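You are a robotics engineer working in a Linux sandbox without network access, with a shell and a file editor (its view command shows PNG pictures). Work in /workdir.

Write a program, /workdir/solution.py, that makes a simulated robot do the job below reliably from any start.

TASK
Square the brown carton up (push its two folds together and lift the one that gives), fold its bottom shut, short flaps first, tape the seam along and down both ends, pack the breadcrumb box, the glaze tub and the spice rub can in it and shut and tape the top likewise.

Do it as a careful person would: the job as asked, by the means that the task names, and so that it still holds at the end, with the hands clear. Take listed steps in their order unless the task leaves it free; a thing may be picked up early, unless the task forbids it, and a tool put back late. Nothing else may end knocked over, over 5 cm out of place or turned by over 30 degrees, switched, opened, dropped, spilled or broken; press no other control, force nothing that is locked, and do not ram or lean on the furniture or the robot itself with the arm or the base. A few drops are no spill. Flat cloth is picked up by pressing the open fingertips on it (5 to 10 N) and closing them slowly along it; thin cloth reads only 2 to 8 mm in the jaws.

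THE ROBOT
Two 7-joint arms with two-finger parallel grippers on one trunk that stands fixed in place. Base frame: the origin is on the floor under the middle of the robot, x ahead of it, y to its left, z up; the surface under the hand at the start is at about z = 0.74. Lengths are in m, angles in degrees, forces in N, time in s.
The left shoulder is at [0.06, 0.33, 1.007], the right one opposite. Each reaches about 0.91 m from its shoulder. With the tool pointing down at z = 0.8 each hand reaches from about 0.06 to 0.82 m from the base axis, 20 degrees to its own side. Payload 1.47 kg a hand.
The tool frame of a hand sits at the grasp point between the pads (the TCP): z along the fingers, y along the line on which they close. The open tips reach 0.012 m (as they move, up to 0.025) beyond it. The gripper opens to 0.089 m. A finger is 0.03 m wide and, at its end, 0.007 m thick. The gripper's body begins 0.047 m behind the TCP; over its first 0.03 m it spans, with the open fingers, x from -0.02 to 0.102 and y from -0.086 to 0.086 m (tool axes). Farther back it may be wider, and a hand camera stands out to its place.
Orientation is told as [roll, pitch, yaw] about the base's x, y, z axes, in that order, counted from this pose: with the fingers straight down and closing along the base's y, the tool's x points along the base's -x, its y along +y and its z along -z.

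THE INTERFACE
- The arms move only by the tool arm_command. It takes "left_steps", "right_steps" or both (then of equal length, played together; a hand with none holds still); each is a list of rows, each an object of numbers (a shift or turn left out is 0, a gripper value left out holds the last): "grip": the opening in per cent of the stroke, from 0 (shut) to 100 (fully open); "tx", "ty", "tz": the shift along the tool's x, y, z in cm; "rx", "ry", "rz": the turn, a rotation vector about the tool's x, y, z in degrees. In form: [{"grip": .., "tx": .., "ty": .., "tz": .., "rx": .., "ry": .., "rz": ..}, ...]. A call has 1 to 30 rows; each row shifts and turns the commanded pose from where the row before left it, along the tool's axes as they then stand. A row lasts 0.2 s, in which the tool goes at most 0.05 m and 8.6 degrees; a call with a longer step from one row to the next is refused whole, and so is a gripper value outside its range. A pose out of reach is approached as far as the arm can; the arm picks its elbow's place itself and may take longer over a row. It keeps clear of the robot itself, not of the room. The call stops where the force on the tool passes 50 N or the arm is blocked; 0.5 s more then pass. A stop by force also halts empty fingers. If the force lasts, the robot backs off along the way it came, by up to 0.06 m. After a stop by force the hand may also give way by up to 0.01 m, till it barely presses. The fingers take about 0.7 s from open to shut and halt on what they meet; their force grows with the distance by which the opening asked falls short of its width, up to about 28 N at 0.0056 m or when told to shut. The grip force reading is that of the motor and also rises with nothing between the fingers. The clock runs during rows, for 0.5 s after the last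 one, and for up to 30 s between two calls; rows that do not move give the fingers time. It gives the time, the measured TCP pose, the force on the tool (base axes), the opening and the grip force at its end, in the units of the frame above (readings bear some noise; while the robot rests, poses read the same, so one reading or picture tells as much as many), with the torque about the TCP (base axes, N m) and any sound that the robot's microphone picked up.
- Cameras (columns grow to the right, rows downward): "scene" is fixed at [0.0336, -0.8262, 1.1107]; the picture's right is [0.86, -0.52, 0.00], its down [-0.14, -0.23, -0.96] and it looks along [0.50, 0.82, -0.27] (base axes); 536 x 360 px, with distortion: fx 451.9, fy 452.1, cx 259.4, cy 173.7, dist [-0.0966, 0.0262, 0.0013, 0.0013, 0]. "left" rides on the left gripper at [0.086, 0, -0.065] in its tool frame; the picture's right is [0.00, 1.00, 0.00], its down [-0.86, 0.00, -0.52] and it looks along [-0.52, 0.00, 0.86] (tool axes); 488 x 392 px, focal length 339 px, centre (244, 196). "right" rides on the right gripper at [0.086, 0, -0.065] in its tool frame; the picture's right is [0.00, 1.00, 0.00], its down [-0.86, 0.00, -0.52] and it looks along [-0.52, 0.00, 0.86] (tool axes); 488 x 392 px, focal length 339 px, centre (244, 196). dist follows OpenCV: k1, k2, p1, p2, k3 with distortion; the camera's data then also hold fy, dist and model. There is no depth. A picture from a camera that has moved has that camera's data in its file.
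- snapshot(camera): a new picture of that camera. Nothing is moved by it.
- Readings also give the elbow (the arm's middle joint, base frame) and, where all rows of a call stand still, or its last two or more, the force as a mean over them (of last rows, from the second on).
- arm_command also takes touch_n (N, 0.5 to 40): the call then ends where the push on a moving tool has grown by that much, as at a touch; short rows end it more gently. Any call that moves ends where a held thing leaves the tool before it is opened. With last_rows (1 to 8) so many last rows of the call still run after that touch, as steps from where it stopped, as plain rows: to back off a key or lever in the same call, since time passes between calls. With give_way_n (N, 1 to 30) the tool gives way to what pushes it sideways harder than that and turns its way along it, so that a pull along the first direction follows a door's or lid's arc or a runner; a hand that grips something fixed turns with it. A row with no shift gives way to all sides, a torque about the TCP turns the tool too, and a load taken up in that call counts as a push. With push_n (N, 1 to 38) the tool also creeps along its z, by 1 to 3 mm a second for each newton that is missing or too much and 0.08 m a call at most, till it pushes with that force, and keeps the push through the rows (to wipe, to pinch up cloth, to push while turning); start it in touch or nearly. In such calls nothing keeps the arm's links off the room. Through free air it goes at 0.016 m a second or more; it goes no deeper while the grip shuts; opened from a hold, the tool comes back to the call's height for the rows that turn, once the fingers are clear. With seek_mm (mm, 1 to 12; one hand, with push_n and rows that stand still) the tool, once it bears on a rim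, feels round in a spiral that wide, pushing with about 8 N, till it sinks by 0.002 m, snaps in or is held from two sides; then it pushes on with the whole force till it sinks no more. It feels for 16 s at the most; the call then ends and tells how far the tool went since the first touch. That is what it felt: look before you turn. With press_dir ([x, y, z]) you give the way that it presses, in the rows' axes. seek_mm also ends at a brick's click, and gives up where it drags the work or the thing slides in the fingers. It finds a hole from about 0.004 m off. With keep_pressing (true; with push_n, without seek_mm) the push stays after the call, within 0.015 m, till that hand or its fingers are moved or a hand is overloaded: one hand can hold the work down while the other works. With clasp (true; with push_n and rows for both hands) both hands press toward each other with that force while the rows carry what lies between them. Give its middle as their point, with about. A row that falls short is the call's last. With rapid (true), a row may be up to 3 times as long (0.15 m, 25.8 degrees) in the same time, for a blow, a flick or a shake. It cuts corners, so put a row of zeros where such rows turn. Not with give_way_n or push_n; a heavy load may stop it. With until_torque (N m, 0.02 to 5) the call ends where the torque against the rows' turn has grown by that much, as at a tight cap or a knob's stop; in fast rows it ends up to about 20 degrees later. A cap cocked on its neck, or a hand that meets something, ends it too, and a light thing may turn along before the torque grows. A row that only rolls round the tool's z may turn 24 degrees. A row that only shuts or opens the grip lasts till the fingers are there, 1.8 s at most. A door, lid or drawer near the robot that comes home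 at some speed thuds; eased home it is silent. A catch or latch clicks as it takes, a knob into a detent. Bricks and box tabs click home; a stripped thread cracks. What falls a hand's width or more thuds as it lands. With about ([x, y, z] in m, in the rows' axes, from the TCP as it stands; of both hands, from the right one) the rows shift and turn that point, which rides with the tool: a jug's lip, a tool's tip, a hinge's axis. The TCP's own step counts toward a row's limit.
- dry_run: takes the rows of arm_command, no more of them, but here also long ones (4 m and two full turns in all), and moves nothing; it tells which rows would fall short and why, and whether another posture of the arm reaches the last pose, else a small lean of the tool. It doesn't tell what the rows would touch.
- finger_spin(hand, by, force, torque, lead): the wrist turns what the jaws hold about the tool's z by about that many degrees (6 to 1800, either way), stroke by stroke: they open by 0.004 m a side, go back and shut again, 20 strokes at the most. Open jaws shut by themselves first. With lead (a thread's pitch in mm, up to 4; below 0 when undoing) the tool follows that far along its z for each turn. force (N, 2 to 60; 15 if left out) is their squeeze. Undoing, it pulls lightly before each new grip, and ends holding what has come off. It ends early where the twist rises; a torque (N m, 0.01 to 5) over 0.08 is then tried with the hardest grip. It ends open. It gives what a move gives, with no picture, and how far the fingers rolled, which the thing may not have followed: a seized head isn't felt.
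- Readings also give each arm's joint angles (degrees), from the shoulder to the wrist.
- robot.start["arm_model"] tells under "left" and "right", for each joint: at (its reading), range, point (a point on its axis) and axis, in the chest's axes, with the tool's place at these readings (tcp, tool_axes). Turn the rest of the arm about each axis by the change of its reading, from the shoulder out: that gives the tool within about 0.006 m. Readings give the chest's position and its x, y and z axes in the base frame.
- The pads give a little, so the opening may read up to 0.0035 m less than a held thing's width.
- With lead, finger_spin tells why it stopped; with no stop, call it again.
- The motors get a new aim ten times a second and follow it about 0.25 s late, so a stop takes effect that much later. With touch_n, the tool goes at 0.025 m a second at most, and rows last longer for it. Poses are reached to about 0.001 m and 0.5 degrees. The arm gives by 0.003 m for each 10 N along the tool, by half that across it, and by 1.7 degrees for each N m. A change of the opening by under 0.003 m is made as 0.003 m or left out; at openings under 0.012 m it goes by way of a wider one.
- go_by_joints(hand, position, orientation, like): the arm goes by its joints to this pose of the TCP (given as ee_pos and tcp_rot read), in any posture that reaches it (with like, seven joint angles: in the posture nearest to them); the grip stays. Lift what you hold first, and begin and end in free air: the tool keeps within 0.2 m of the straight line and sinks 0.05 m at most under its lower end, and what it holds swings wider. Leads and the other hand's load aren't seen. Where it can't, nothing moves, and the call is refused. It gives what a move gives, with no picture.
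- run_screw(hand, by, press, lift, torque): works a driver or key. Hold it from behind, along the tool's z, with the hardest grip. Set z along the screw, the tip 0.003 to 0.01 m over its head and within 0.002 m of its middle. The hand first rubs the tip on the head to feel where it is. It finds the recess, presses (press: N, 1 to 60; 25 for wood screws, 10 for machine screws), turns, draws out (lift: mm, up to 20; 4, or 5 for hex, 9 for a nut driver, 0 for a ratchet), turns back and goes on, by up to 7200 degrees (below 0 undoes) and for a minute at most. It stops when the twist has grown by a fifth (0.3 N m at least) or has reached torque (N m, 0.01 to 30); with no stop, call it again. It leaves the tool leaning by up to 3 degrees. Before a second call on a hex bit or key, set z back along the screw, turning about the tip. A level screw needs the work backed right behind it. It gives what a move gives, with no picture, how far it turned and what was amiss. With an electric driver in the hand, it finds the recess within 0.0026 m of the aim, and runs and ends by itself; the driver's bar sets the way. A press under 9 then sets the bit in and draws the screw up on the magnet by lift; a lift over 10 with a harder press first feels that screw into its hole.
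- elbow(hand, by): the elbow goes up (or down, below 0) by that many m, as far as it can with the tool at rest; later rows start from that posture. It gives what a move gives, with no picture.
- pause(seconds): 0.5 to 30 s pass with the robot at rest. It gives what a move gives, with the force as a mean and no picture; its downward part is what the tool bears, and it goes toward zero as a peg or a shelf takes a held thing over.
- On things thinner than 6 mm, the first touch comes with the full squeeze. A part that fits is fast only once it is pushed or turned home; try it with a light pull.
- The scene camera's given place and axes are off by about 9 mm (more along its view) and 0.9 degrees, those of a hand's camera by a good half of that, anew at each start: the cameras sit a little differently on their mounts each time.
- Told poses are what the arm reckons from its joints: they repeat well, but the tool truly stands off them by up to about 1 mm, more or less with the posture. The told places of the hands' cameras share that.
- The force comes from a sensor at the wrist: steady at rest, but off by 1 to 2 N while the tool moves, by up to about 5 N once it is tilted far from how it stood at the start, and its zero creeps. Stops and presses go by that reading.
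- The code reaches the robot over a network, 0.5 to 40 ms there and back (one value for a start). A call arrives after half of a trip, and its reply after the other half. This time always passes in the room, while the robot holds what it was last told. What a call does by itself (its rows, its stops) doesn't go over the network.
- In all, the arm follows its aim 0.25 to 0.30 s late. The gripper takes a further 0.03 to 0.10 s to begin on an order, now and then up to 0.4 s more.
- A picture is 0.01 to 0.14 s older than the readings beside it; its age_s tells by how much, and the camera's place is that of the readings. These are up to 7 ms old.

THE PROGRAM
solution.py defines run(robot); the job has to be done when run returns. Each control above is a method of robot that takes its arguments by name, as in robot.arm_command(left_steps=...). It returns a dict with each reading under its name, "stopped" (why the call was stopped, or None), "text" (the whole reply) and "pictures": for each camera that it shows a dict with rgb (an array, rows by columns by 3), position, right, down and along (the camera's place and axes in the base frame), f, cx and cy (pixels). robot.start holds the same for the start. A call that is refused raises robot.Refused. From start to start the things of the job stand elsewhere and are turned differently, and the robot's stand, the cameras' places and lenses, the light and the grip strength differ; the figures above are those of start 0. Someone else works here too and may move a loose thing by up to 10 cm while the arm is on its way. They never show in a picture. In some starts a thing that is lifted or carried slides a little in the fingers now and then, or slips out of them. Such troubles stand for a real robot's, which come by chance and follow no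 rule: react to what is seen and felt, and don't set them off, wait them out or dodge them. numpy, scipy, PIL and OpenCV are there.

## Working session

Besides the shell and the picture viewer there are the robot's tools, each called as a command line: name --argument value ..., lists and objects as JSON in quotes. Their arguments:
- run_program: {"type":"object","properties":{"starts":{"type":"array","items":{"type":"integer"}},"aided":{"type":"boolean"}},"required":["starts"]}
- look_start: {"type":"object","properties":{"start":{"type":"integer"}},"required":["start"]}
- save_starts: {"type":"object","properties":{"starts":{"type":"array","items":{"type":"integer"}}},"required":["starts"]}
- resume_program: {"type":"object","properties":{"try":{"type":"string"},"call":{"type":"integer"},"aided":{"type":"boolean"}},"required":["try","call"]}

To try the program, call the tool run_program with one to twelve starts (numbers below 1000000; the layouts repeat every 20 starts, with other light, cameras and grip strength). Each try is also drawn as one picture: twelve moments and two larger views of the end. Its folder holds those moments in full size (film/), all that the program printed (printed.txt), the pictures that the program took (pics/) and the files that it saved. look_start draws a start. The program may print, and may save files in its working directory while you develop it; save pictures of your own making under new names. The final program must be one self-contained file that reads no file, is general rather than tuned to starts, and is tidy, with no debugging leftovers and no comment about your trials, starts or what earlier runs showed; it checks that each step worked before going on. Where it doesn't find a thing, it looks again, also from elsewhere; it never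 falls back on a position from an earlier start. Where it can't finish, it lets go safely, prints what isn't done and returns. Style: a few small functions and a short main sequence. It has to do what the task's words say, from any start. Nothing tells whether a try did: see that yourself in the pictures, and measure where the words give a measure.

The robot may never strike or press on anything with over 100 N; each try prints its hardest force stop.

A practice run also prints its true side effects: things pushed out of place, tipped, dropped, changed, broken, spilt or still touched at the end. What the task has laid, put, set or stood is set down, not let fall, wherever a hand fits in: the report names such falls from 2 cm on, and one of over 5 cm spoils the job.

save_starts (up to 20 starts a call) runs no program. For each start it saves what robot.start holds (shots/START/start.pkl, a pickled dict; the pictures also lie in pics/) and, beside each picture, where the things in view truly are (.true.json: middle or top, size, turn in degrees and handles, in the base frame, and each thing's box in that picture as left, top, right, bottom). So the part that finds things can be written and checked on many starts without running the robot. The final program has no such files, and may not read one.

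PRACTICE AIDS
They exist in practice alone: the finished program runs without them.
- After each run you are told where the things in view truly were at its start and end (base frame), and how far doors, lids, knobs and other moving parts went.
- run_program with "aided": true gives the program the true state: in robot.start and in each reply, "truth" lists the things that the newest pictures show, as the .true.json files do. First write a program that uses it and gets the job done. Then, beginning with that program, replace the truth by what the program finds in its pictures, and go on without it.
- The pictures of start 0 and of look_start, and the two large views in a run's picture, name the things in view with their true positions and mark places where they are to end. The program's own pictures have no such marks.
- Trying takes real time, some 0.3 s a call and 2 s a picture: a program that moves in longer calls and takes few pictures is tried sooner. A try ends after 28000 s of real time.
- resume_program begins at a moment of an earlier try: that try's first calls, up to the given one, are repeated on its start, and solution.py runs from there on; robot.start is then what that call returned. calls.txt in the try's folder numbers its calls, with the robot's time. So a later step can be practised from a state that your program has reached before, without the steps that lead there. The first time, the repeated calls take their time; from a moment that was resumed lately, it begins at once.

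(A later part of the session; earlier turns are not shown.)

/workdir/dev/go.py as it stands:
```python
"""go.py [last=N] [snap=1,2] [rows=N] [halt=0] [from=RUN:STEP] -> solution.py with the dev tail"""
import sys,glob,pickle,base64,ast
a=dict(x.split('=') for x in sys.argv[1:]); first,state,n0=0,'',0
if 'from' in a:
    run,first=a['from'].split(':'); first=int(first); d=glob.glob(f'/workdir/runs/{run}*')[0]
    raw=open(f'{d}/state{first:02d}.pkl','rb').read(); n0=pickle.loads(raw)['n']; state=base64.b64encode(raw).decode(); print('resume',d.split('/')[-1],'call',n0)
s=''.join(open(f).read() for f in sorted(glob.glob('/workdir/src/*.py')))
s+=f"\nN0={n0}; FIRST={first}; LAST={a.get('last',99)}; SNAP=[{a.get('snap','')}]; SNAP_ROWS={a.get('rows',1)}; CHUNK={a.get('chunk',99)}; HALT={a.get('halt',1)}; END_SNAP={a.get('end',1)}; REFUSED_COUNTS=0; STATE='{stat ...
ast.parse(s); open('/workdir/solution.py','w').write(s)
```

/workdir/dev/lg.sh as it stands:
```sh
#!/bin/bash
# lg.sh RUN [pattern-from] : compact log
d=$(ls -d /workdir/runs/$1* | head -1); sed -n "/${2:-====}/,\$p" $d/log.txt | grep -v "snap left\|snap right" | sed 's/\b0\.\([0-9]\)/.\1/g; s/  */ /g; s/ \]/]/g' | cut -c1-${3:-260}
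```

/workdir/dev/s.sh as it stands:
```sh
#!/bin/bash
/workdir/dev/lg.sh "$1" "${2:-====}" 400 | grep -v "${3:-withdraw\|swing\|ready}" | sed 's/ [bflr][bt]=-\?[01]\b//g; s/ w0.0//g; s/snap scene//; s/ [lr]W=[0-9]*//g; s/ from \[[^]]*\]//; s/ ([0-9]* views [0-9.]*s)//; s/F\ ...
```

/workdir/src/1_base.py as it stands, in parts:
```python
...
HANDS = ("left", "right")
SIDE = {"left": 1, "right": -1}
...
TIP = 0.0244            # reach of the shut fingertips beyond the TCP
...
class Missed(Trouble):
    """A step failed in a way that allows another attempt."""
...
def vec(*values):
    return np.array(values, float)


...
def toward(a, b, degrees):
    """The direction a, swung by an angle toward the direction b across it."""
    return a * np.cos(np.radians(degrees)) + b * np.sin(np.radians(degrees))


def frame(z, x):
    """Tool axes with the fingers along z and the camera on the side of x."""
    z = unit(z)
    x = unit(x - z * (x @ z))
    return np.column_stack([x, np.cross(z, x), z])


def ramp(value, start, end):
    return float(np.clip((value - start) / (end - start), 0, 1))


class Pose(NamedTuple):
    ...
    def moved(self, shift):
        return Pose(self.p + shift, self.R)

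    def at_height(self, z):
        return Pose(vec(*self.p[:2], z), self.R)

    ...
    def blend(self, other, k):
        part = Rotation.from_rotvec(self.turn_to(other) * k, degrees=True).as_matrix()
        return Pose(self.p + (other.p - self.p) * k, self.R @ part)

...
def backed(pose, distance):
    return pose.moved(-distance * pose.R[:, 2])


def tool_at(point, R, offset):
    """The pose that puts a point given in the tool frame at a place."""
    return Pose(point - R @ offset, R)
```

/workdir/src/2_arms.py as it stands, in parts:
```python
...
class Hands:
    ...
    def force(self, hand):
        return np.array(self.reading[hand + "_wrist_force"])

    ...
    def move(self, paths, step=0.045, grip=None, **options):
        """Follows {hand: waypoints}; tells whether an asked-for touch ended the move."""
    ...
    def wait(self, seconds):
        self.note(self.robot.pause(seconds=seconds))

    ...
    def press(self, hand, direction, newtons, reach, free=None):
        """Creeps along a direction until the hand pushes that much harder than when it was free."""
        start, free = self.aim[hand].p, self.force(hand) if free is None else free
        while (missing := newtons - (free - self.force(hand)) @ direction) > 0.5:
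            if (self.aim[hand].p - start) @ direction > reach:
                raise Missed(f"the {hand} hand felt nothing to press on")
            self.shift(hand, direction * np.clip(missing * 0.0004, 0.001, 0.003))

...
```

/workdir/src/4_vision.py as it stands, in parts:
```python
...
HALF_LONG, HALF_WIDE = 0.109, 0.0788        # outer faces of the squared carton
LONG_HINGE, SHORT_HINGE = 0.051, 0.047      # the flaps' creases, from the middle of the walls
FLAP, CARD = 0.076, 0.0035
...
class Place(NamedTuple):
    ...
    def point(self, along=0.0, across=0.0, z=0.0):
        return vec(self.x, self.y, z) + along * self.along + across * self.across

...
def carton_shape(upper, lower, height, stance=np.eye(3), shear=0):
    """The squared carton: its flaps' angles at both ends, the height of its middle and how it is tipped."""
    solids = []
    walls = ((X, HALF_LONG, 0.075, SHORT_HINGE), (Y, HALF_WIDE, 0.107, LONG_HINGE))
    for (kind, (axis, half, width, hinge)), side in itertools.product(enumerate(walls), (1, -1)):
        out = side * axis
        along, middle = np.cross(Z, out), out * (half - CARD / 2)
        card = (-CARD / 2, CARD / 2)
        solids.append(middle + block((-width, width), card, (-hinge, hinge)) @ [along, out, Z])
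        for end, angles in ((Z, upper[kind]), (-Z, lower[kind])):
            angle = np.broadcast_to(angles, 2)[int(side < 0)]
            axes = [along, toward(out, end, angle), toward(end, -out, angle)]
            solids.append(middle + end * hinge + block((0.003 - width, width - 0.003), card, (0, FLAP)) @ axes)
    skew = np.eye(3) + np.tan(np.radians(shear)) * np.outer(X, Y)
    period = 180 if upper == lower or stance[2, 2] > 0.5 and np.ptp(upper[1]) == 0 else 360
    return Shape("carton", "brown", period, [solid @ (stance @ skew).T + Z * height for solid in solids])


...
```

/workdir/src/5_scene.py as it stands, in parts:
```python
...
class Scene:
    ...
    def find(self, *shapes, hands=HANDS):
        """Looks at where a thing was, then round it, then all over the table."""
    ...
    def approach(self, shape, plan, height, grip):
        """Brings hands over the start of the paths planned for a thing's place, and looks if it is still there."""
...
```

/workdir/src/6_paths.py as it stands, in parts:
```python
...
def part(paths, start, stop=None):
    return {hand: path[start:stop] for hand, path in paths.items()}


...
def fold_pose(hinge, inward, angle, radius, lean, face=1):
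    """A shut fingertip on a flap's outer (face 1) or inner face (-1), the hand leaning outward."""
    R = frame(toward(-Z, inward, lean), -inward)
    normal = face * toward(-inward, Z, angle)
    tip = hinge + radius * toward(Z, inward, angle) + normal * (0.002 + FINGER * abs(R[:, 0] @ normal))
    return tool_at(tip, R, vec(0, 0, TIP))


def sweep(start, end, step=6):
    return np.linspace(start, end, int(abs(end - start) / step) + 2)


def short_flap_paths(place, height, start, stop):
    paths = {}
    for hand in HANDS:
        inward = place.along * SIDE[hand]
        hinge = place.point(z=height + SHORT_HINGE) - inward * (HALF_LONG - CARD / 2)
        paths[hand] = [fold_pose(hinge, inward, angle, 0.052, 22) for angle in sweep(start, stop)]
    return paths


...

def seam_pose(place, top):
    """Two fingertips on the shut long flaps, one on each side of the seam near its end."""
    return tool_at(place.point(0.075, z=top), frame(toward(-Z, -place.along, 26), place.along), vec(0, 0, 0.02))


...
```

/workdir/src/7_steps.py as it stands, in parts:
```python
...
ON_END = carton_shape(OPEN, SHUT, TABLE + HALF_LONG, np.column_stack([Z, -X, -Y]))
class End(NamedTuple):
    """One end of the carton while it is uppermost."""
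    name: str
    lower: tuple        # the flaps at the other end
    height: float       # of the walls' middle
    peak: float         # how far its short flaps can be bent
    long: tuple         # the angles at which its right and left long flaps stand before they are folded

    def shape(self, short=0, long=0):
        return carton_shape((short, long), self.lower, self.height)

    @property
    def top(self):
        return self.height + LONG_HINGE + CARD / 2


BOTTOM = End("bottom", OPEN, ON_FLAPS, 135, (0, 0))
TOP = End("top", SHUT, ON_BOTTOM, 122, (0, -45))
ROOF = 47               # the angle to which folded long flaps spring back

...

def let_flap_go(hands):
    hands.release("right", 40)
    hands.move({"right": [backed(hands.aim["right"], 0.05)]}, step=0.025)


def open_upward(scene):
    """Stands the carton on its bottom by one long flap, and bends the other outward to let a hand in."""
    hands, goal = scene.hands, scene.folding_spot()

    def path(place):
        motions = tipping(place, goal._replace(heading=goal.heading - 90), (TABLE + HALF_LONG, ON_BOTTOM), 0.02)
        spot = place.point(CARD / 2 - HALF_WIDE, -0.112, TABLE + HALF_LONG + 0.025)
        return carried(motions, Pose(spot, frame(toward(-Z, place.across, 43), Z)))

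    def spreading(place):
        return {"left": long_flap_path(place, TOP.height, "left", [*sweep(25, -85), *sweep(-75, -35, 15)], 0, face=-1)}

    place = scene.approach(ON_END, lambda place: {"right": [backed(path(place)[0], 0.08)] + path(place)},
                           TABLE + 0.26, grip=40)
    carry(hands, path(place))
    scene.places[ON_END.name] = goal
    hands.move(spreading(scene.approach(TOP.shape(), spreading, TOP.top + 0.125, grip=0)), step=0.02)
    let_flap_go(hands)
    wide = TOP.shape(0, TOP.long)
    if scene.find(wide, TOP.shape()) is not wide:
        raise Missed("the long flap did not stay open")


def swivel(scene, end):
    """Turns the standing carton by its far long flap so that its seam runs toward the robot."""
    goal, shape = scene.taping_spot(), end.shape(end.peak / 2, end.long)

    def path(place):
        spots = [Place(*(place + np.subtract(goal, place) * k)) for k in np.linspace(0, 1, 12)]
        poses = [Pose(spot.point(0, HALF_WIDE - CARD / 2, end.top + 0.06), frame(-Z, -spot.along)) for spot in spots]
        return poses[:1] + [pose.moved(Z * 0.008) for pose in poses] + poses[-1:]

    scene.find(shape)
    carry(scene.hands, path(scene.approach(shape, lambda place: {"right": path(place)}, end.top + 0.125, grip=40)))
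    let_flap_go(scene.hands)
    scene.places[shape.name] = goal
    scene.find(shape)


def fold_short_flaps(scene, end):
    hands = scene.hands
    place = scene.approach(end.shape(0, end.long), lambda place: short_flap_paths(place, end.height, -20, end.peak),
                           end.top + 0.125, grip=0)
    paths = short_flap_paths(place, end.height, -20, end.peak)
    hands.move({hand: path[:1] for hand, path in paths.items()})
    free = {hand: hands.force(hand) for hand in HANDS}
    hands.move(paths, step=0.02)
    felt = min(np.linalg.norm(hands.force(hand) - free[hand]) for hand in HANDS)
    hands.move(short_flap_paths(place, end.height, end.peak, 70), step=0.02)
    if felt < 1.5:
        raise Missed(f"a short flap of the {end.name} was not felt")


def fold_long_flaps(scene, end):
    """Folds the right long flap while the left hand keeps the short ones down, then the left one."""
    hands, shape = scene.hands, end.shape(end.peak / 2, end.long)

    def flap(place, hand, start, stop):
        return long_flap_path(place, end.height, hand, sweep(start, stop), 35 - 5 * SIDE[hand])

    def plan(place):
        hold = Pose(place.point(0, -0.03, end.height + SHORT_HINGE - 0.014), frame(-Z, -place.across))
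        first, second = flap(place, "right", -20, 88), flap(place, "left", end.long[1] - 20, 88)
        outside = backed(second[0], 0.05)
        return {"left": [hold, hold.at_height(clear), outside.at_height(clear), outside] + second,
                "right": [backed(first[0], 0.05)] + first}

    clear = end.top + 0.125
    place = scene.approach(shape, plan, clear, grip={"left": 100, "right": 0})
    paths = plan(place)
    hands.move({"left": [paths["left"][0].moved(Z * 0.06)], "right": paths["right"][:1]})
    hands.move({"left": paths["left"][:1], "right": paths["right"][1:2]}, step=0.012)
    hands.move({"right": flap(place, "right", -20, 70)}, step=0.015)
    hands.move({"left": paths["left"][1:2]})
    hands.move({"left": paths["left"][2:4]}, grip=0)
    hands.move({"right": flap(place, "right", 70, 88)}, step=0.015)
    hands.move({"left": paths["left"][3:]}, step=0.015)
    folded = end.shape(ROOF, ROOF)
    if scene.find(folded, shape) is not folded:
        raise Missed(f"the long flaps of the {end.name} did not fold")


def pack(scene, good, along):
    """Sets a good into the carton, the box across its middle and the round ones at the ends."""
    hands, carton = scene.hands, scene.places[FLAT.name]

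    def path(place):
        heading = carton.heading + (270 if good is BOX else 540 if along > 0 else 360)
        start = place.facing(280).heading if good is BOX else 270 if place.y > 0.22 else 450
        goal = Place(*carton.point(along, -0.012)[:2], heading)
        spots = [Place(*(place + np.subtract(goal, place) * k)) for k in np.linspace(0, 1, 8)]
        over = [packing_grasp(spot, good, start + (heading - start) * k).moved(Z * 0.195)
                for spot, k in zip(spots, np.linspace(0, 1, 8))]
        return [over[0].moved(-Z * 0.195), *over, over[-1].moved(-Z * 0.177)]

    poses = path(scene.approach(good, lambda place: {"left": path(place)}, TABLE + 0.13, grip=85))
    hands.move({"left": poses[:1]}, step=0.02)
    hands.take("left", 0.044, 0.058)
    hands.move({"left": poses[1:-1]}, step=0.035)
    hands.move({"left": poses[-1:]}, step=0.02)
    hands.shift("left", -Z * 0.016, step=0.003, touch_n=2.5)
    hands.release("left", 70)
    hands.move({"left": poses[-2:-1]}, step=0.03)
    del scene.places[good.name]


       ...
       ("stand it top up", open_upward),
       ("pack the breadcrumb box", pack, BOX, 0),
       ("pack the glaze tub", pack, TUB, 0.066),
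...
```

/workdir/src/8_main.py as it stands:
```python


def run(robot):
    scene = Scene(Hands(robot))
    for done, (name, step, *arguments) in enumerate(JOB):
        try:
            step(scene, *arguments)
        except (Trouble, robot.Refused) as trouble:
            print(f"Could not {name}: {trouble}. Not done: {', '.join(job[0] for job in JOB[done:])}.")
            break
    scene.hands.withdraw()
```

View /workdir/tmp/a.png

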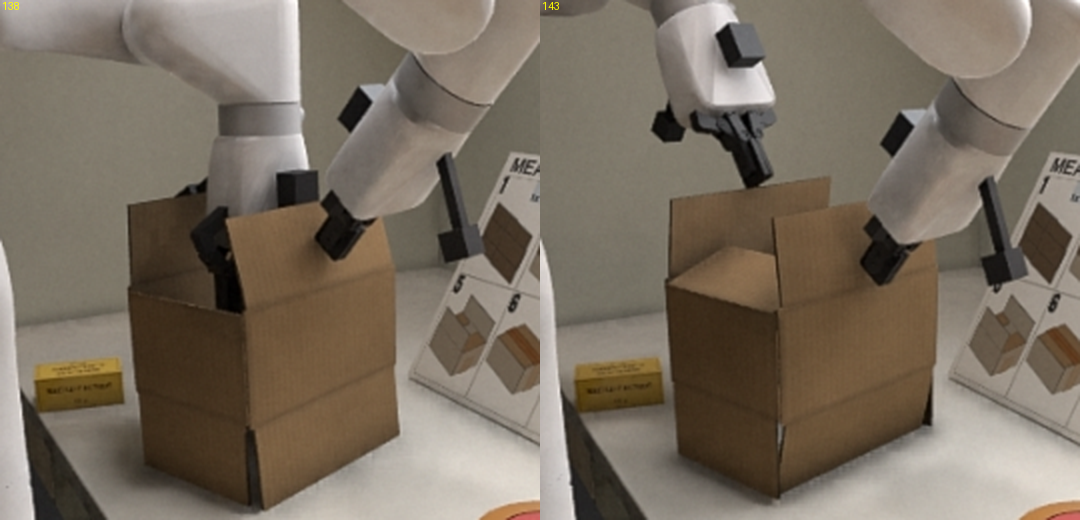

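```bash
cd /workdir; python3 - <<'E'
s=open('src/6_paths.py').read()
a=s.index('def short_flap_paths'); b=s.index('def seam_pose')
s=s[:a]+'''def flap_paths(inward, middle, half, start, stop, lean, face=1):
    """Each hand on one of two facing flaps; inward is the way that the left hand's flap folds."""
    paths = {}
    for hand in HANDS:
        way = inward * SIDE[hand]
        paths[hand] = [fold_pose(middle - way * (half - CARD / 2), way, angle, 0.052, lean, face)
                       for angle in sweep(start, stop)]
    return paths


def short_flap_paths(place, height, start, stop):
    return flap_paths(place.along, place.point(z=height + SHORT_HINGE), HALF_LONG, start, stop, 22)


def long_flap_paths(place, height, start, stop, lean=35, face=1):
    return flap_paths(place.across, place.point(z=height + LONG_HINGE), HALF_WIDE, start, stop, lean, face)


'''+s[b:]
open('src/6_paths.py','w').write(s)
s=open('src/7_steps.py').read()
a=s.index('def fold_short_flaps'); b=s.index('def pack(')
s=s[:a]+'''def bend(scene, shape, paths, start, stop, seconds, height):
    """Bends two facing flaps at once, so that the carton stays put, and holds them while their creases set."""
    hands = scene.hands
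    place = scene.approach(shape, lambda place: paths(place, start, stop), height, grip=0)
    hands.move(part(paths(place, start, stop), 0, 1))
    free = {hand: hands.force(hand) for hand in HANDS}
    hands.move(paths(place, start, stop), step=0.02)
    felt = min(np.linalg.norm(hands.force(hand) - free[hand]) for hand in HANDS)
    hands.wait(seconds)
    hands.move(paths(place, stop, stop * 0.55), step=0.02)
    if felt < 1.5:
        raise Missed("a flap was not felt")


def fold_short_flaps(scene, end):
    bend(scene, end.shape(0, end.long), lambda place, *angles: short_flap_paths(place, end.height, *angles),
         -20, end.peak, 12, end.top + 0.125)


def fold_long_flaps(scene, end):
    shape = end.shape(SET, end.long)
    bend(scene, shape, lambda place, *angles: long_flap_paths(place, end.height, *angles),
         end.long - 20, 86, 3, end.top + 0.125)
    folded = end.shape(SET, ROOF)
    if scene.find(folded, shape) is not folded:
        raise Missed(f"the long flaps of the {end.name} did not fold")


'''+s[b:]
s=s.replace("    long: tuple         # the angles at which its right and left long flaps stand before they are folded","    long: float         # the angle at which its long flaps stand before they are folded")
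s=s.replace("135, (0, 0))","137, 0)").replace("122, (0, -45))","128, -27)")
s=s.replace("ROOF = 47               # the angle to which folded long flaps spring back","SET, ROOF = 85, 52      # the angles to which folded short and long flaps spring back")
s=s.replace("end.shape(end.peak / 2, end.long)","end.shape(SET, end.long)").replace("end.shape(ROOF, ROOF)","end.shape(SET, ROOF)")
a=s.index('    def spreading(place):'); b=s.index('    place = scene.approach(ON_END')
s=s[:a]+s[b:]
a=s.index('    scene.places[ON_END.name] = goal\n    hands.move(spreading'); b=s.index('def swivel')
s=s[:a]+'''    let_flap_go(hands)
    scene.places[ON_END.name] = goal
    if scene.find(TOP.shape(), ON_END) is ON_END:
        raise Missed("the carton did not stand up")


def spread_long_flaps(scene):
    """Bends the top's long flaps outward to let a hand in."""
    bend(scene, TOP.shape(), lambda place, *angles: long_flap_paths(place, TOP.height, *angles, 18, -1),
         22, -48, 2, TOP.top + 0.125)
    scene.find(TOP.shape(0, TOP.long))


'''+s[b:]
s=s.replace('"""Stands the carton on its bottom by one long flap, and bends the other outward to let a hand in."""','"""Stands the carton on its bottom by one long flap."""')
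s=s.replace('''        poses = [Pose(spot.point(0, HALF_WIDE - CARD / 2, end.top + 0.06), frame(-Z, -spot.along)) for spot in spots]
''','''        poses = [Pose(spot.point(0, HALF_WIDE - CARD / 2, end.height + LONG_HINGE) + 0.062 * up, frame(-up, -spot.along))
                 for spot in spots for up in [toward(Z, -spot.across, end.long)]]
''')
open('src/7_steps.py','w').write(s)
s=open('src/8_main.py').read() if False else None
s=open('src/7_steps.py').read()
s=s.replace('''       ("pack the breadcrumb box"''','''       ("spread the top's long flaps", spread_long_flaps),
       ("pack the breadcrumb box"''')
open('src/7_steps.py','w').write(s)
s=open('src/4_vision.py').read()
s=s.replace("            angle = np.broadcast_to(angles, 2)[int(side < 0)]\n","").replace("for end, angles in ((Z","for end, angle in ((Z")
s=s.replace("stance[2, 2] > 0.5 and np.ptp(upper[1]) == 0 else 360","stance[2, 2] > 0.5 else 360")
open('src/4_vision.py','w').write(s)
E
python3 dev/go.py from=033_start0:3 last=6 snap=3,5,6 rows=5 chunk=9
```

```text
resume 033_start0 call 68
```

resume_program --try "033_start0" --call 68 --aided true

```text
start 0: the program ran to its end; ended at 173 s after 57 calls; force stops 1, the hardest at 61 N; side effects: kit carton back bottom is still touched; kit carton front bottom is still touched; picture: runs/035_start0/film.png
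truly, at the start (base frame, m): brown carton middle [0.364, -0.026, 0.742], turned -80.0 degrees; breadcrumb box middle [0.248, 0.148, 0.76], turned 167.0 degrees; brown carton inside top [0.32, -0.034, 0.818], turned -80.0 degrees; glaze tub middle [0.482, 0.167, 0.761], turned 135.0 degrees; spice rub can middle [0.387, 0.211, 0.758], turned 71.0 degrees; brown carton back top flap middle [0.477, -0.159, 0.751], turned to 0.0 degrees (shut 90.0, open 0.0); brown carton back wall middle [0.389, -0.174, 0.751], turned to 178.0 degrees (shut 90.0, open 0.0); brown carton right top flap middle [0.478, -0.189, 0.744], turned to -0.0 degrees (shut 90.0, open 0.0); brown carton right wall middle [0.395, -0.204, 0.744], turned to 2.0 degrees (shut 90.0, open 0.0); brown carton left top flap middle [0.443, 0.018, 0.748], turned to 0.0 degrees (shut 90.0, open 0.0); brown carton front top flap middle [0.452, -0.011, 0.742], turned to 0.0 degrees (shut 90.0, open 0.0); brown carton back bottom flap middle [0.302, -0.189, 0.751], turned to 0.0 degrees (shut 90.0, open 0.0); brown carton left wall middle [0.359, 0.004, 0.748], turned to 2.0 degrees (shut 90.0, open 0.0); brown carton right bottom flap middle [0.311, -0.218, 0.744], turned to -0.0 degrees (shut 90.0, open 0.0); carton leaflet middle [0.703, -0.194, 0.873], turned -90.0 degrees; brown carton front bottom flap middle [0.277, -0.041, 0.742], turned to 0.0 degrees (shut 90.0, open 0.0)
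truly, at the end (base frame, m): brown carton middle [0.376, -0.041, 0.866], turned -162.0 degrees; breadcrumb box middle [0.248, 0.148, 0.76], turned 167.0 degrees; spice rub can middle [0.387, 0.211, 0.758], turned 71.0 degrees; brown carton front bottom flap middle [0.38, -0.053, 0.953], turned to 18.7 degrees (shut 90.0, open 0.0); brown carton back bottom flap middle [0.42, -0.176, 0.954], turned to 17.2 degrees (shut 90.0, open 0.0); brown carton back wall middle [0.424, -0.187, 0.867], turned to 90.0 degrees (shut 90.0, open 0.0); brown carton right bottom flap middle [0.334, -0.135, 0.919], turned to 81.8 degrees (shut 90.0, open 0.0); brown carton right wall middle [0.298, -0.147, 0.867], turned to 90.0 degrees (shut 90.0, open 0.0); brown carton left wall middle [0.502, -0.081, 0.867], turned to 90.0 degrees (shut 90.0, open 0.0); brown carton back top flap middle [0.424, -0.187, 0.778], turned to 0.9 degrees (shut 90.0, open 0.0); brown carton right top flap middle [0.298, -0.147, 0.782], turned to -0.0 degrees (shut 90.0, open 0.0); carton leaflet middle [0.703, -0.194, 0.873], turned -90.0 degrees; red tape gun middle [0.405, -0.457, 0.769], turned 36.0 degrees
truly, parts that move: brown carton back top flap turns from 90 (shut) to 0 (open) degrees: 0 at the start, 0 to 0.9 on the way, 0.9 at the end; brown carton back wall turns from 90 (shut) to 0 (open) degrees: 178 at the start, 90 to 178 on the way, 90 at the end; brown carton right top flap turns from 90 (shut) to 0 (open) degrees: -0 at the start, -0 to -0 on the way, -0 at the end; brown carton right wall turns from 90 (shut) to 0 (open) degrees: 2 at the start, 2 to 90 on the way, 90 at the end; brown carton left top flap turns from 90 (shut) to 0 (open) degrees: 0 at the start, 0 to 0 on the way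, 0 at the end; brown carton front top flap turns from 90 (shut) to 0 (open) degrees: 0 at the start, 0 to 1.1 on the way, 1.1 at the end; brown carton back bottom flap turns from 90 (shut) to 0 (open) degrees: 0 at the start, -2.1 to 17.9 on the way, 17.2 at the end; brown carton left wall turns from 90 (shut) to 0 (open) degrees: 2 at the start, 2 to 90 on the way, 90 at the end
!! 5 Trouble('the arm was stopped: stopped in row 4 (left hand): the force on the tool passed its limit at 61 N (the readings are from after the stop); the
```

```bash
cd /workdir; dev/s.sh 035 | sed 's/fold_[a-z]*_flaps>//' | grep -v "swivel"
```

```text
==== 3 fold the bottom's short flaps (after call 68)
 FIT#1 bend>approach carton[0/1] .83 [ .361 -.11 -89.734] TRUE mid=[ .36 -.11 .866] yaw=-90.0 tilt=90 bW=90
75 103.6 bend l2 r2 |L [.362 .04 .979] |R [.36 -.26 .979] 
76 106.0 bend l9 r9 |L [.362 -.006 .988] F[.1 4. .1] |R [.36 -.214 .988] F[.1 -4.4 -.3]
77 mid=[ .36 -.108 .867] yaw=-90.0 tilt=90 bW=91 lb=26 rb=24
78 108.4 bend l9 r9 |L [.362 -.044 .953] F[-1. 3.1 4.3] |R [.361 -.176 .953] F[.2 -1.8 5.2]
79 mid=[ .361 -.108 .866] yaw=-90.0 tilt=90 bW=91 lb=75 rb=74
80 110.8 bend l9 r9 |L [.362 -.045 .915] F[.9 -.7 4.1] |R [.361 -.175 .915] F[-.1 .8 4.]
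81 mid=[ .361 -.108 .866] yaw=-90.0 tilt=90 bW=91 lb=126 rb=129
82 111.6 bend l1 r1 |L [.362 -.043 .912] F[-.1 -1.1 3.6] |R [.361 -.177 .911] F[.6 1.4 4.]
83 124.1 bend>wait seconds=12 |L [.362 -.043 .911] F[.2 -.7 3.] |R [.361 -.177 .91] F[.2 .9 2.9]
84 126.5 bend l9 r9 |L [.361 -.047 .943] |R [.36 -.173 .942] 
85 mid=[ .36 -.108 .866] yaw=-90.0 tilt=90 bW=91 lb=91 rb=92
86 127.7 bend l3 r3 |L [.362 -.043 .953] |R [.36 -.176 .952] 
87 mid=[ .36 -.108 .866] yaw=-90.0 tilt=90 bW=91 lb=79 rb=82
==== 4 turn the bottom's seam to the tape gun (after call 87)
112 mid=[ .392 -.11 .866] yaw=-159.0 tilt=90 bW=92 lb=79 rb=82
==== 5 fold the bottom's long flaps (after call 112)
 FIT#6 bend>approach carton[0/1] .84 [ .389 -.108 -161.664] TRUE mid=[ .392 -.11 .866] yaw=-159.0 tilt=90 bW=92 rb=82
119 169.5 bend l2 r2 |L [.345 .005 .98] |R [.436 -.226 .981] 
120 171.8 bend l9 r9 |L [.362 -.033 .987] F[-10.4 20.9 4.7] |R [.424 -.193 .99] F[9.3 -21.3 0.]
121 mid=[ .396 -.114 .867] yaw=-162.0 tilt=89 bb=18 bW=90 fb=18 rb=82
122 173.1 bend l9 r9 |L [.367 -.036 .986] F[-2. 4.1 1.5] |R [.428 -.196 .989] F[2.9 -4.2 0.] STOP stopped in row 4 (left hand): the force on the tool passed its limit at 61 N (the read
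123 mid=[ .4 -.114 .866] yaw=-162.0 tilt=90 bb=17 bW=90 fb=19 rb=82
!!!! Trouble('the arm was stopped: stopped in row 4 (left hand): the force on the tool passed its limit at 61 N (the readings are from after the stop); the commanded pose is now the measured one') 
124 mid=[ .4 -.114 .867] yaw=-162.0 tilt=90 bb=17 bW=90 fb=19 rb=82
125 mid=[ .4 -.114 .867] yaw=-162.0 tilt=90 bb=17 bW=90 fb=19 rb=82
```

```bash
cd /workdir
python3 - <<'E'
s=open('src/6_paths.py').read()
s=s.replace('''def seam_pose(''','''def edge_pose(hinge, inward, angle, lean):
    """The end of a shut finger on a flap's top edge, the hand leaning outward."""
    return tool_at(hinge + FLAP * toward(Z, inward, angle), frame(toward(-Z, inward, lean), -inward), vec(0, 0, TIP))


def first_flap_path(place, height):
    """Bears down on the right long flap while folding it, which keeps the carton from sliding."""
    hinge, inward = place.point(0, HALF_WIDE - CARD / 2, height + LONG_HINGE), -place.across
    return [edge_pose(hinge - Z * 0.002, inward, angle, 35).blend(fold_pose(hinge, inward, angle, 0.052, 40), ramp(angle, 20, 66))
            for angle in sweep(0, 66, 4)]


def seam_pose(''')
open('src/6_paths.py','w').write(s)
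s=open('src/7_steps.py').read()
a=s.index('def fold_long_flaps'); b=s.index('def pack(')
s=s[:a]+'''def fold_long_flaps(scene, end):
    """Folds the right long flap while the left hand keeps the short ones down, then the left one."""
    hands, shape, clear = scene.hands, end.shape(SET), end.top + 0.125

    def plan(place):
        hold = Pose(place.point(0, -0.03, end.height + SHORT_HINGE), frame(-Z, -place.across))
        second = long_flap_paths(place, end.height, -20, 88, 30)["left"]
        outside = backed(second[0], 0.05)
        return {"left": [hold, hold.at_height(clear), outside.at_height(clear), outside] + second,
                "right": first_flap_path(place, end.height) + long_flap_paths(place, end.height, 72, 88, 40)["right"]}

    place = scene.approach(shape, plan, clear, grip={"left": 100, "right": 0})
    left, right = plan(place).values()
    hands.move({"left": [left[0].moved(Z * 0.04)], "right": [right[0].moved(Z * 0.02)]})
    hands.move({"left": left[:1], "right": right[:1]}, step=0.008)
    hands.move({"right": right[:-4]}, step=0.015)
    hands.move({"left": left[1:2]})
    hands.move({"left": left[2:4]}, grip=0)
    hands.move({"right": right[-4:]}, step=0.015)
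    hands.press("right", -Z, 9, 0.02, vec(0, 0, 0))
    hands.move({"left": left[3:]}, step=0.015)
    hands.wait(3)
    folded = end.shape(SET, ROOF)
    if scene.find(folded, shape) is not folded:
        raise Missed(f"the long flaps of the {end.name} did not fold")


'''+s[b:]
s=s.replace("-20, end.peak, 12, end.top","-20, end.peak, 3, end.top").replace("SET, ROOF = 85, 52","SET, ROOF = 75, 52")
open('src/7_steps.py','w').write(s)
E
python3 dev/go.py from=034_start0:5 last=5 snap=5 rows=3 chunk=4
```

```text
resume 034_start0 call 106
```

resume_program --try "034_start0" --call 106 --aided true

```text
start 0: the program ran to its end; ended at 192 s after 54 calls; force stops 0; side effects: none; picture: runs/036_start0/film.png
truly, at the start (base frame, m): brown carton middle [0.364, -0.026, 0.742], turned -80.0 degrees; breadcrumb box middle [0.248, 0.148, 0.76], turned 167.0 degrees; brown carton inside top [0.32, -0.034, 0.818], turned -80.0 degrees; glaze tub middle [0.482, 0.167, 0.761], turned 135.0 degrees; spice rub can middle [0.387, 0.211, 0.758], turned 71.0 degrees; brown carton back top flap middle [0.477, -0.159, 0.751], turned to 0.0 degrees (shut 90.0, open 0.0); brown carton back wall middle [0.389, -0.174, 0.751], turned to 178.0 degrees (shut 90.0, open 0.0); brown carton right top flap middle [0.478, -0.189, 0.744], turned to -0.0 degrees (shut 90.0, open 0.0); brown carton right wall middle [0.395, -0.204, 0.744], turned to 2.0 degrees (shut 90.0, open 0.0); brown carton left top flap middle [0.443, 0.018, 0.748], turned to 0.0 degrees (shut 90.0, open 0.0); brown carton front top flap middle [0.452, -0.011, 0.742], turned to 0.0 degrees (shut 90.0, open 0.0); brown carton back bottom flap middle [0.302, -0.189, 0.751], turned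 to 0.0 degrees (shut 90.0, open 0.0); brown carton left wall middle [0.359, 0.004, 0.748], turned to 2.0 degrees (shut 90.0, open 0.0); brown carton right bottom flap middle [0.311, -0.218, 0.744], turned to -0.0 degrees (shut 90.0, open 0.0); carton leaflet middle [0.703, -0.194, 0.873], turned -90.0 degrees; brown carton front bottom flap middle [0.277, -0.041, 0.742], turned to 0.0 degrees (shut 90.0, open 0.0)
truly, at the end (base frame, m): brown carton middle [0.373, -0.048, 0.866], turned -159.0 degrees; breadcrumb box middle [0.248, 0.148, 0.76], turned 167.0 degrees; glaze tub middle [0.482, 0.167, 0.761], turned 135.0 degrees; spice rub can middle [0.387, 0.211, 0.758], turned 71.0 degrees; brown carton front bottom flap middle [0.383, -0.071, 0.946], turned to 41.9 degrees (shut 90.0, open 0.0); brown carton back bottom flap middle [0.413, -0.164, 0.94], turned to 52.9 degrees (shut 90.0, open 0.0); brown carton right bottom flap middle [0.335, -0.147, 0.914], turned to 88.7 degrees (shut 90.0, open 0.0); brown carton left bottom flap middle [0.462, -0.094, 0.914], turned to 88.5 degrees (shut 90.0, open 0.0); brown carton right wall middle [0.299, -0.159, 0.866], turned to 87.5 degrees (shut 90.0, open 0.0); brown carton back wall middle [0.424, -0.193, 0.866], turned to 92.5 degrees (shut 90.0, open 0.0); brown carton left wall middle [0.498, -0.081, 0.866], turned to 87.5 degrees (shut 90.0, open 0.0); brown carton right top flap middle [0.299, -0.159, 0.782], turned to -0.0 degrees (shut 90.0, open 0.0); brown carton front top flap middle [0.374, -0.048, 0.778], turned to 0.5 degrees (shut 90.0, open 0.0); brown carton back top flap middle [0.423, -0.192, 0.778], turned to 1.8 degrees (shut 90.0, open 0.0)
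truly, parts that move: brown carton back top flap turns from 90 (shut) to 0 (open) degrees: 0 at the start, -0.9 to 8.1 on the way, 1.8 at the end; brown carton back wall turns from 90 (shut) to 0 (open) degrees: 178 at the start, 90.1 to 178 on the way, 92.5 at the end; brown carton right top flap turns from 90 (shut) to 0 (open) degrees: -0 at the start, -0 to -0 on the way, -0 at the end; brown carton right wall turns from 90 (shut) to 0 (open) degrees: 2 at the start, 2 to 89.9 on the way, 87.5 at the end; brown carton left top flap turns from 90 (shut) to 0 (open) degrees: 0 at the start, 0 to 0 on the way, 0 at the end; brown carton front top flap turns from 90 (shut) to 0 (open) degrees: 0 at the start, 0 to 2.3 on the way, 0.5 at the end; brown carton back bottom flap turns from 90 (shut) to 0 (open) degrees: 0 at the start, -2.1 to 90.1 on the way, 52.9 at the end; brown carton left wall turns from 90 (shut) to 0 (open) degrees: 2 at the start, 2 to 89.9 on the way, 87.5 at the end
```

```bash
cd /workdir; dev/s.sh 036 | sed 's/fold_[a-z]*_flaps>\?//; s/w88.9//; s/ tilt=90//'
```

```text
==== 5 fold the bottom's long flaps (after call 106)
 FIT#1 approach carton[0/1] .92 [ .393 -.11 -158.557] TRUE mid=[ .393 -.11 .866] yaw=-158.0 bW=92 lb=67 rb=70
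114 153.3  l3 r3 |L [.382 -.082 .953]  |R [.425 -.195 1.03] 
115 mid=[ .393 -.11 .866] yaw=-158.0 bW=92 lb=68 rb=70
116 154.7  l4 r4 |L [.382 -.082 .927] F[-.3 0. 2.4]  |R [.426 -.195 1.017] 
117 mid=[ .393 -.109 .866] yaw=-159.0 bW=92 lb=90 rb=90
118 155.7  l2 r2 |L [.382 -.082 .914] F[-.1 .2 3.8]  |R [.426 -.195 1.013] F[-.3 -.5 4.7]
119 157.0  r4 |L [.382 -.082 .914] F[-.7 1.2 3.7]  |R [.421 -.183 1.012] F[-.5 -3.1 5.4]
120 mid=[ .393 -.108 .866] yaw=-159.0 bb=10 bW=92 ft=2 lb=102 rb=103
121 158.4  r4 |L [.382 -.082 .914] F[-.5 1.3 3.4]  |R [.416 -.166 1.006] F[-.3 -1.1 9.9]
122 mid=[ .393 -.108 .866] yaw=-159.0 bb=25 bW=92 ft=2 lb=102 rb=103
123 159.8  r4 |L [.382 -.082 .914] F[-.4 1. 3.4]  |R [.412 -.157 .987] F[1.3 -.5 6.2]
124 mid=[ .393 -.108 .866] yaw=-159.0 bb=42 bW=92 ft=2 lb=102 rb=103
125 161.2  r4 |L [.382 -.082 .914] F[-.3 .9 3.3]  |R [.412 -.154 .972] F[-.5 -1.5 8.5]
126 mid=[ .393 -.108 .866] yaw=-159.0 bb=52 bW=92 ft=2 lb=102 rb=103
127 162.2  r2 |L [.382 -.082 .914] F[-.2 .8 3.2]  |R [.412 -.155 .967] F[.8 -.1 9.6]
128 164.2  l3 |L [.382 -.083 1.043]  |R [.412 -.155 .967] F[-.1 -.8 9.2]
129 mid=[ .393 -.108 .866] yaw=-159.0 bb=57 bW=92 ft=2 lb=86 rb=89
130 165.6  l4 |L [.338 .027 1.044] |R [.412 -.155 .966] F[.3 -1.4 8.6]
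131 mid=[ .393 -.107 .866] yaw=-159.0 bb=58 bW=92 ft=2 lb=86 rb=89
132 167.1  l1 |L [.339 .027 1.024] |R [.412 -.155 .966] F[.8 -.6 7.5]
133 168.5  r4 |L [.339 .027 1.024] |R [.41 -.149 .952] F[.9 -1.4 7.7]
134 mid=[ .393 -.107 .866] yaw=-159.0 bb=82 bW=92 ft=2 lb=89 rb=90
135 169.3 press>shift r1 |L [.339 .027 1.024] |R [.41 -.149 .951] F[-.2 -1.6 7.7]
136 170.1 press>shift r1 |L [.339 .027 1.024] |R [.41 -.149 .95] F[1.1 -.2 7.6]
137 170.8 press>shift r1 |L [.339 .027 1.024] |R [.41 -.149 .95] F[1.2 0. 7.5]
138 171.6 press>shift r1 |L [.339 .027 1.024] |R [.41 -.149 .949] F[1.4 -.1 7.1]
139 172.4 press>shift r1 |L [.339 .027 1.024] |R [.41 -.148 .947] F[1.4 .1 7.]
140 173.1 press>shift r1 |L [.339 .027 1.024] |R [.41 -.148 .947] F[1. -.3 8.8]
141 174.5  l4 |L [.345 .01 .992] |R [.41 -.148 .947] F[1. -.1 8.6]
142 mid=[ .393 -.107 .866] yaw=-158.0 bb=90 bW=92 ft=2 lb=90 rb=90
143 175.9  l4 |L [.353 -.01 .989] |R [.41 -.148 .947] F[.9 -.2 8.8]
144 mid=[ .393 -.107 .866] yaw=-158.0 bb=90 bW=92 ft=2 lb=90 rb=90
145 177.3  l4 |L [.362 -.032 .991] F[-3. 5.7 .4] |R [.411 -.151 .948] F[1. -5.5 9.8]
146 mid=[ .395 -.111 .867] yaw=-159.0 tilt=91 bb=90 bW=93 fb=15 ft=2 lb=90 rb=90
147 178.7  l4 |L [.371 -.054 .982] F[-3.6 4.9 2.4] |R [.41 -.15 .947] F[1.9 -3.6 7.5]
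148 mid=[ .398 -.118 .867] yaw=-159.0 bb=90 bt=8 bW=93 fb=33 lb=90 rb=90
149 180.1  l4 |L [.377 -.069 .965] F[-2.2 2.8 4.3] |R [.41 -.149 .947] F[1.7 -2.4 7.8]
150 mid=[ .398 -.118 .866] yaw=-159.0 bb=90 bt=8 bW=93 fb=56 ft=2 lb=90 rb=90
151 181.4  l4 |L [.379 -.075 .954] F[-3. 3. 8.8] |R [.41 -.15 .947] F[1.8 -3. 7.6]
152 mid=[ .398 -.118 .866] yaw=-159.0 bb=90 bt=8 bW=93 fb=76 ft=2 lb=90 rb=90
153 185.0 wait seconds=3 |L [.38 -.075 .953] F[-2.5 2.6 7.7] |R [.41 -.149 .947] F[1.8 -2.6 7.7]
 FIT#2 find>identify carton[0/2] .93 [ .396 -.118 -159.501] TRUE mid=[ .398 -.12 .866] yaw=-159.0 bb=53 bt=2 bW=92 fb=42 lb=88 rb=89
160 mid=[ .398 -.12 .866] yaw=-159.0 bb=53 bt=2 bW=92 fb=42 lb=88 rb=89
```

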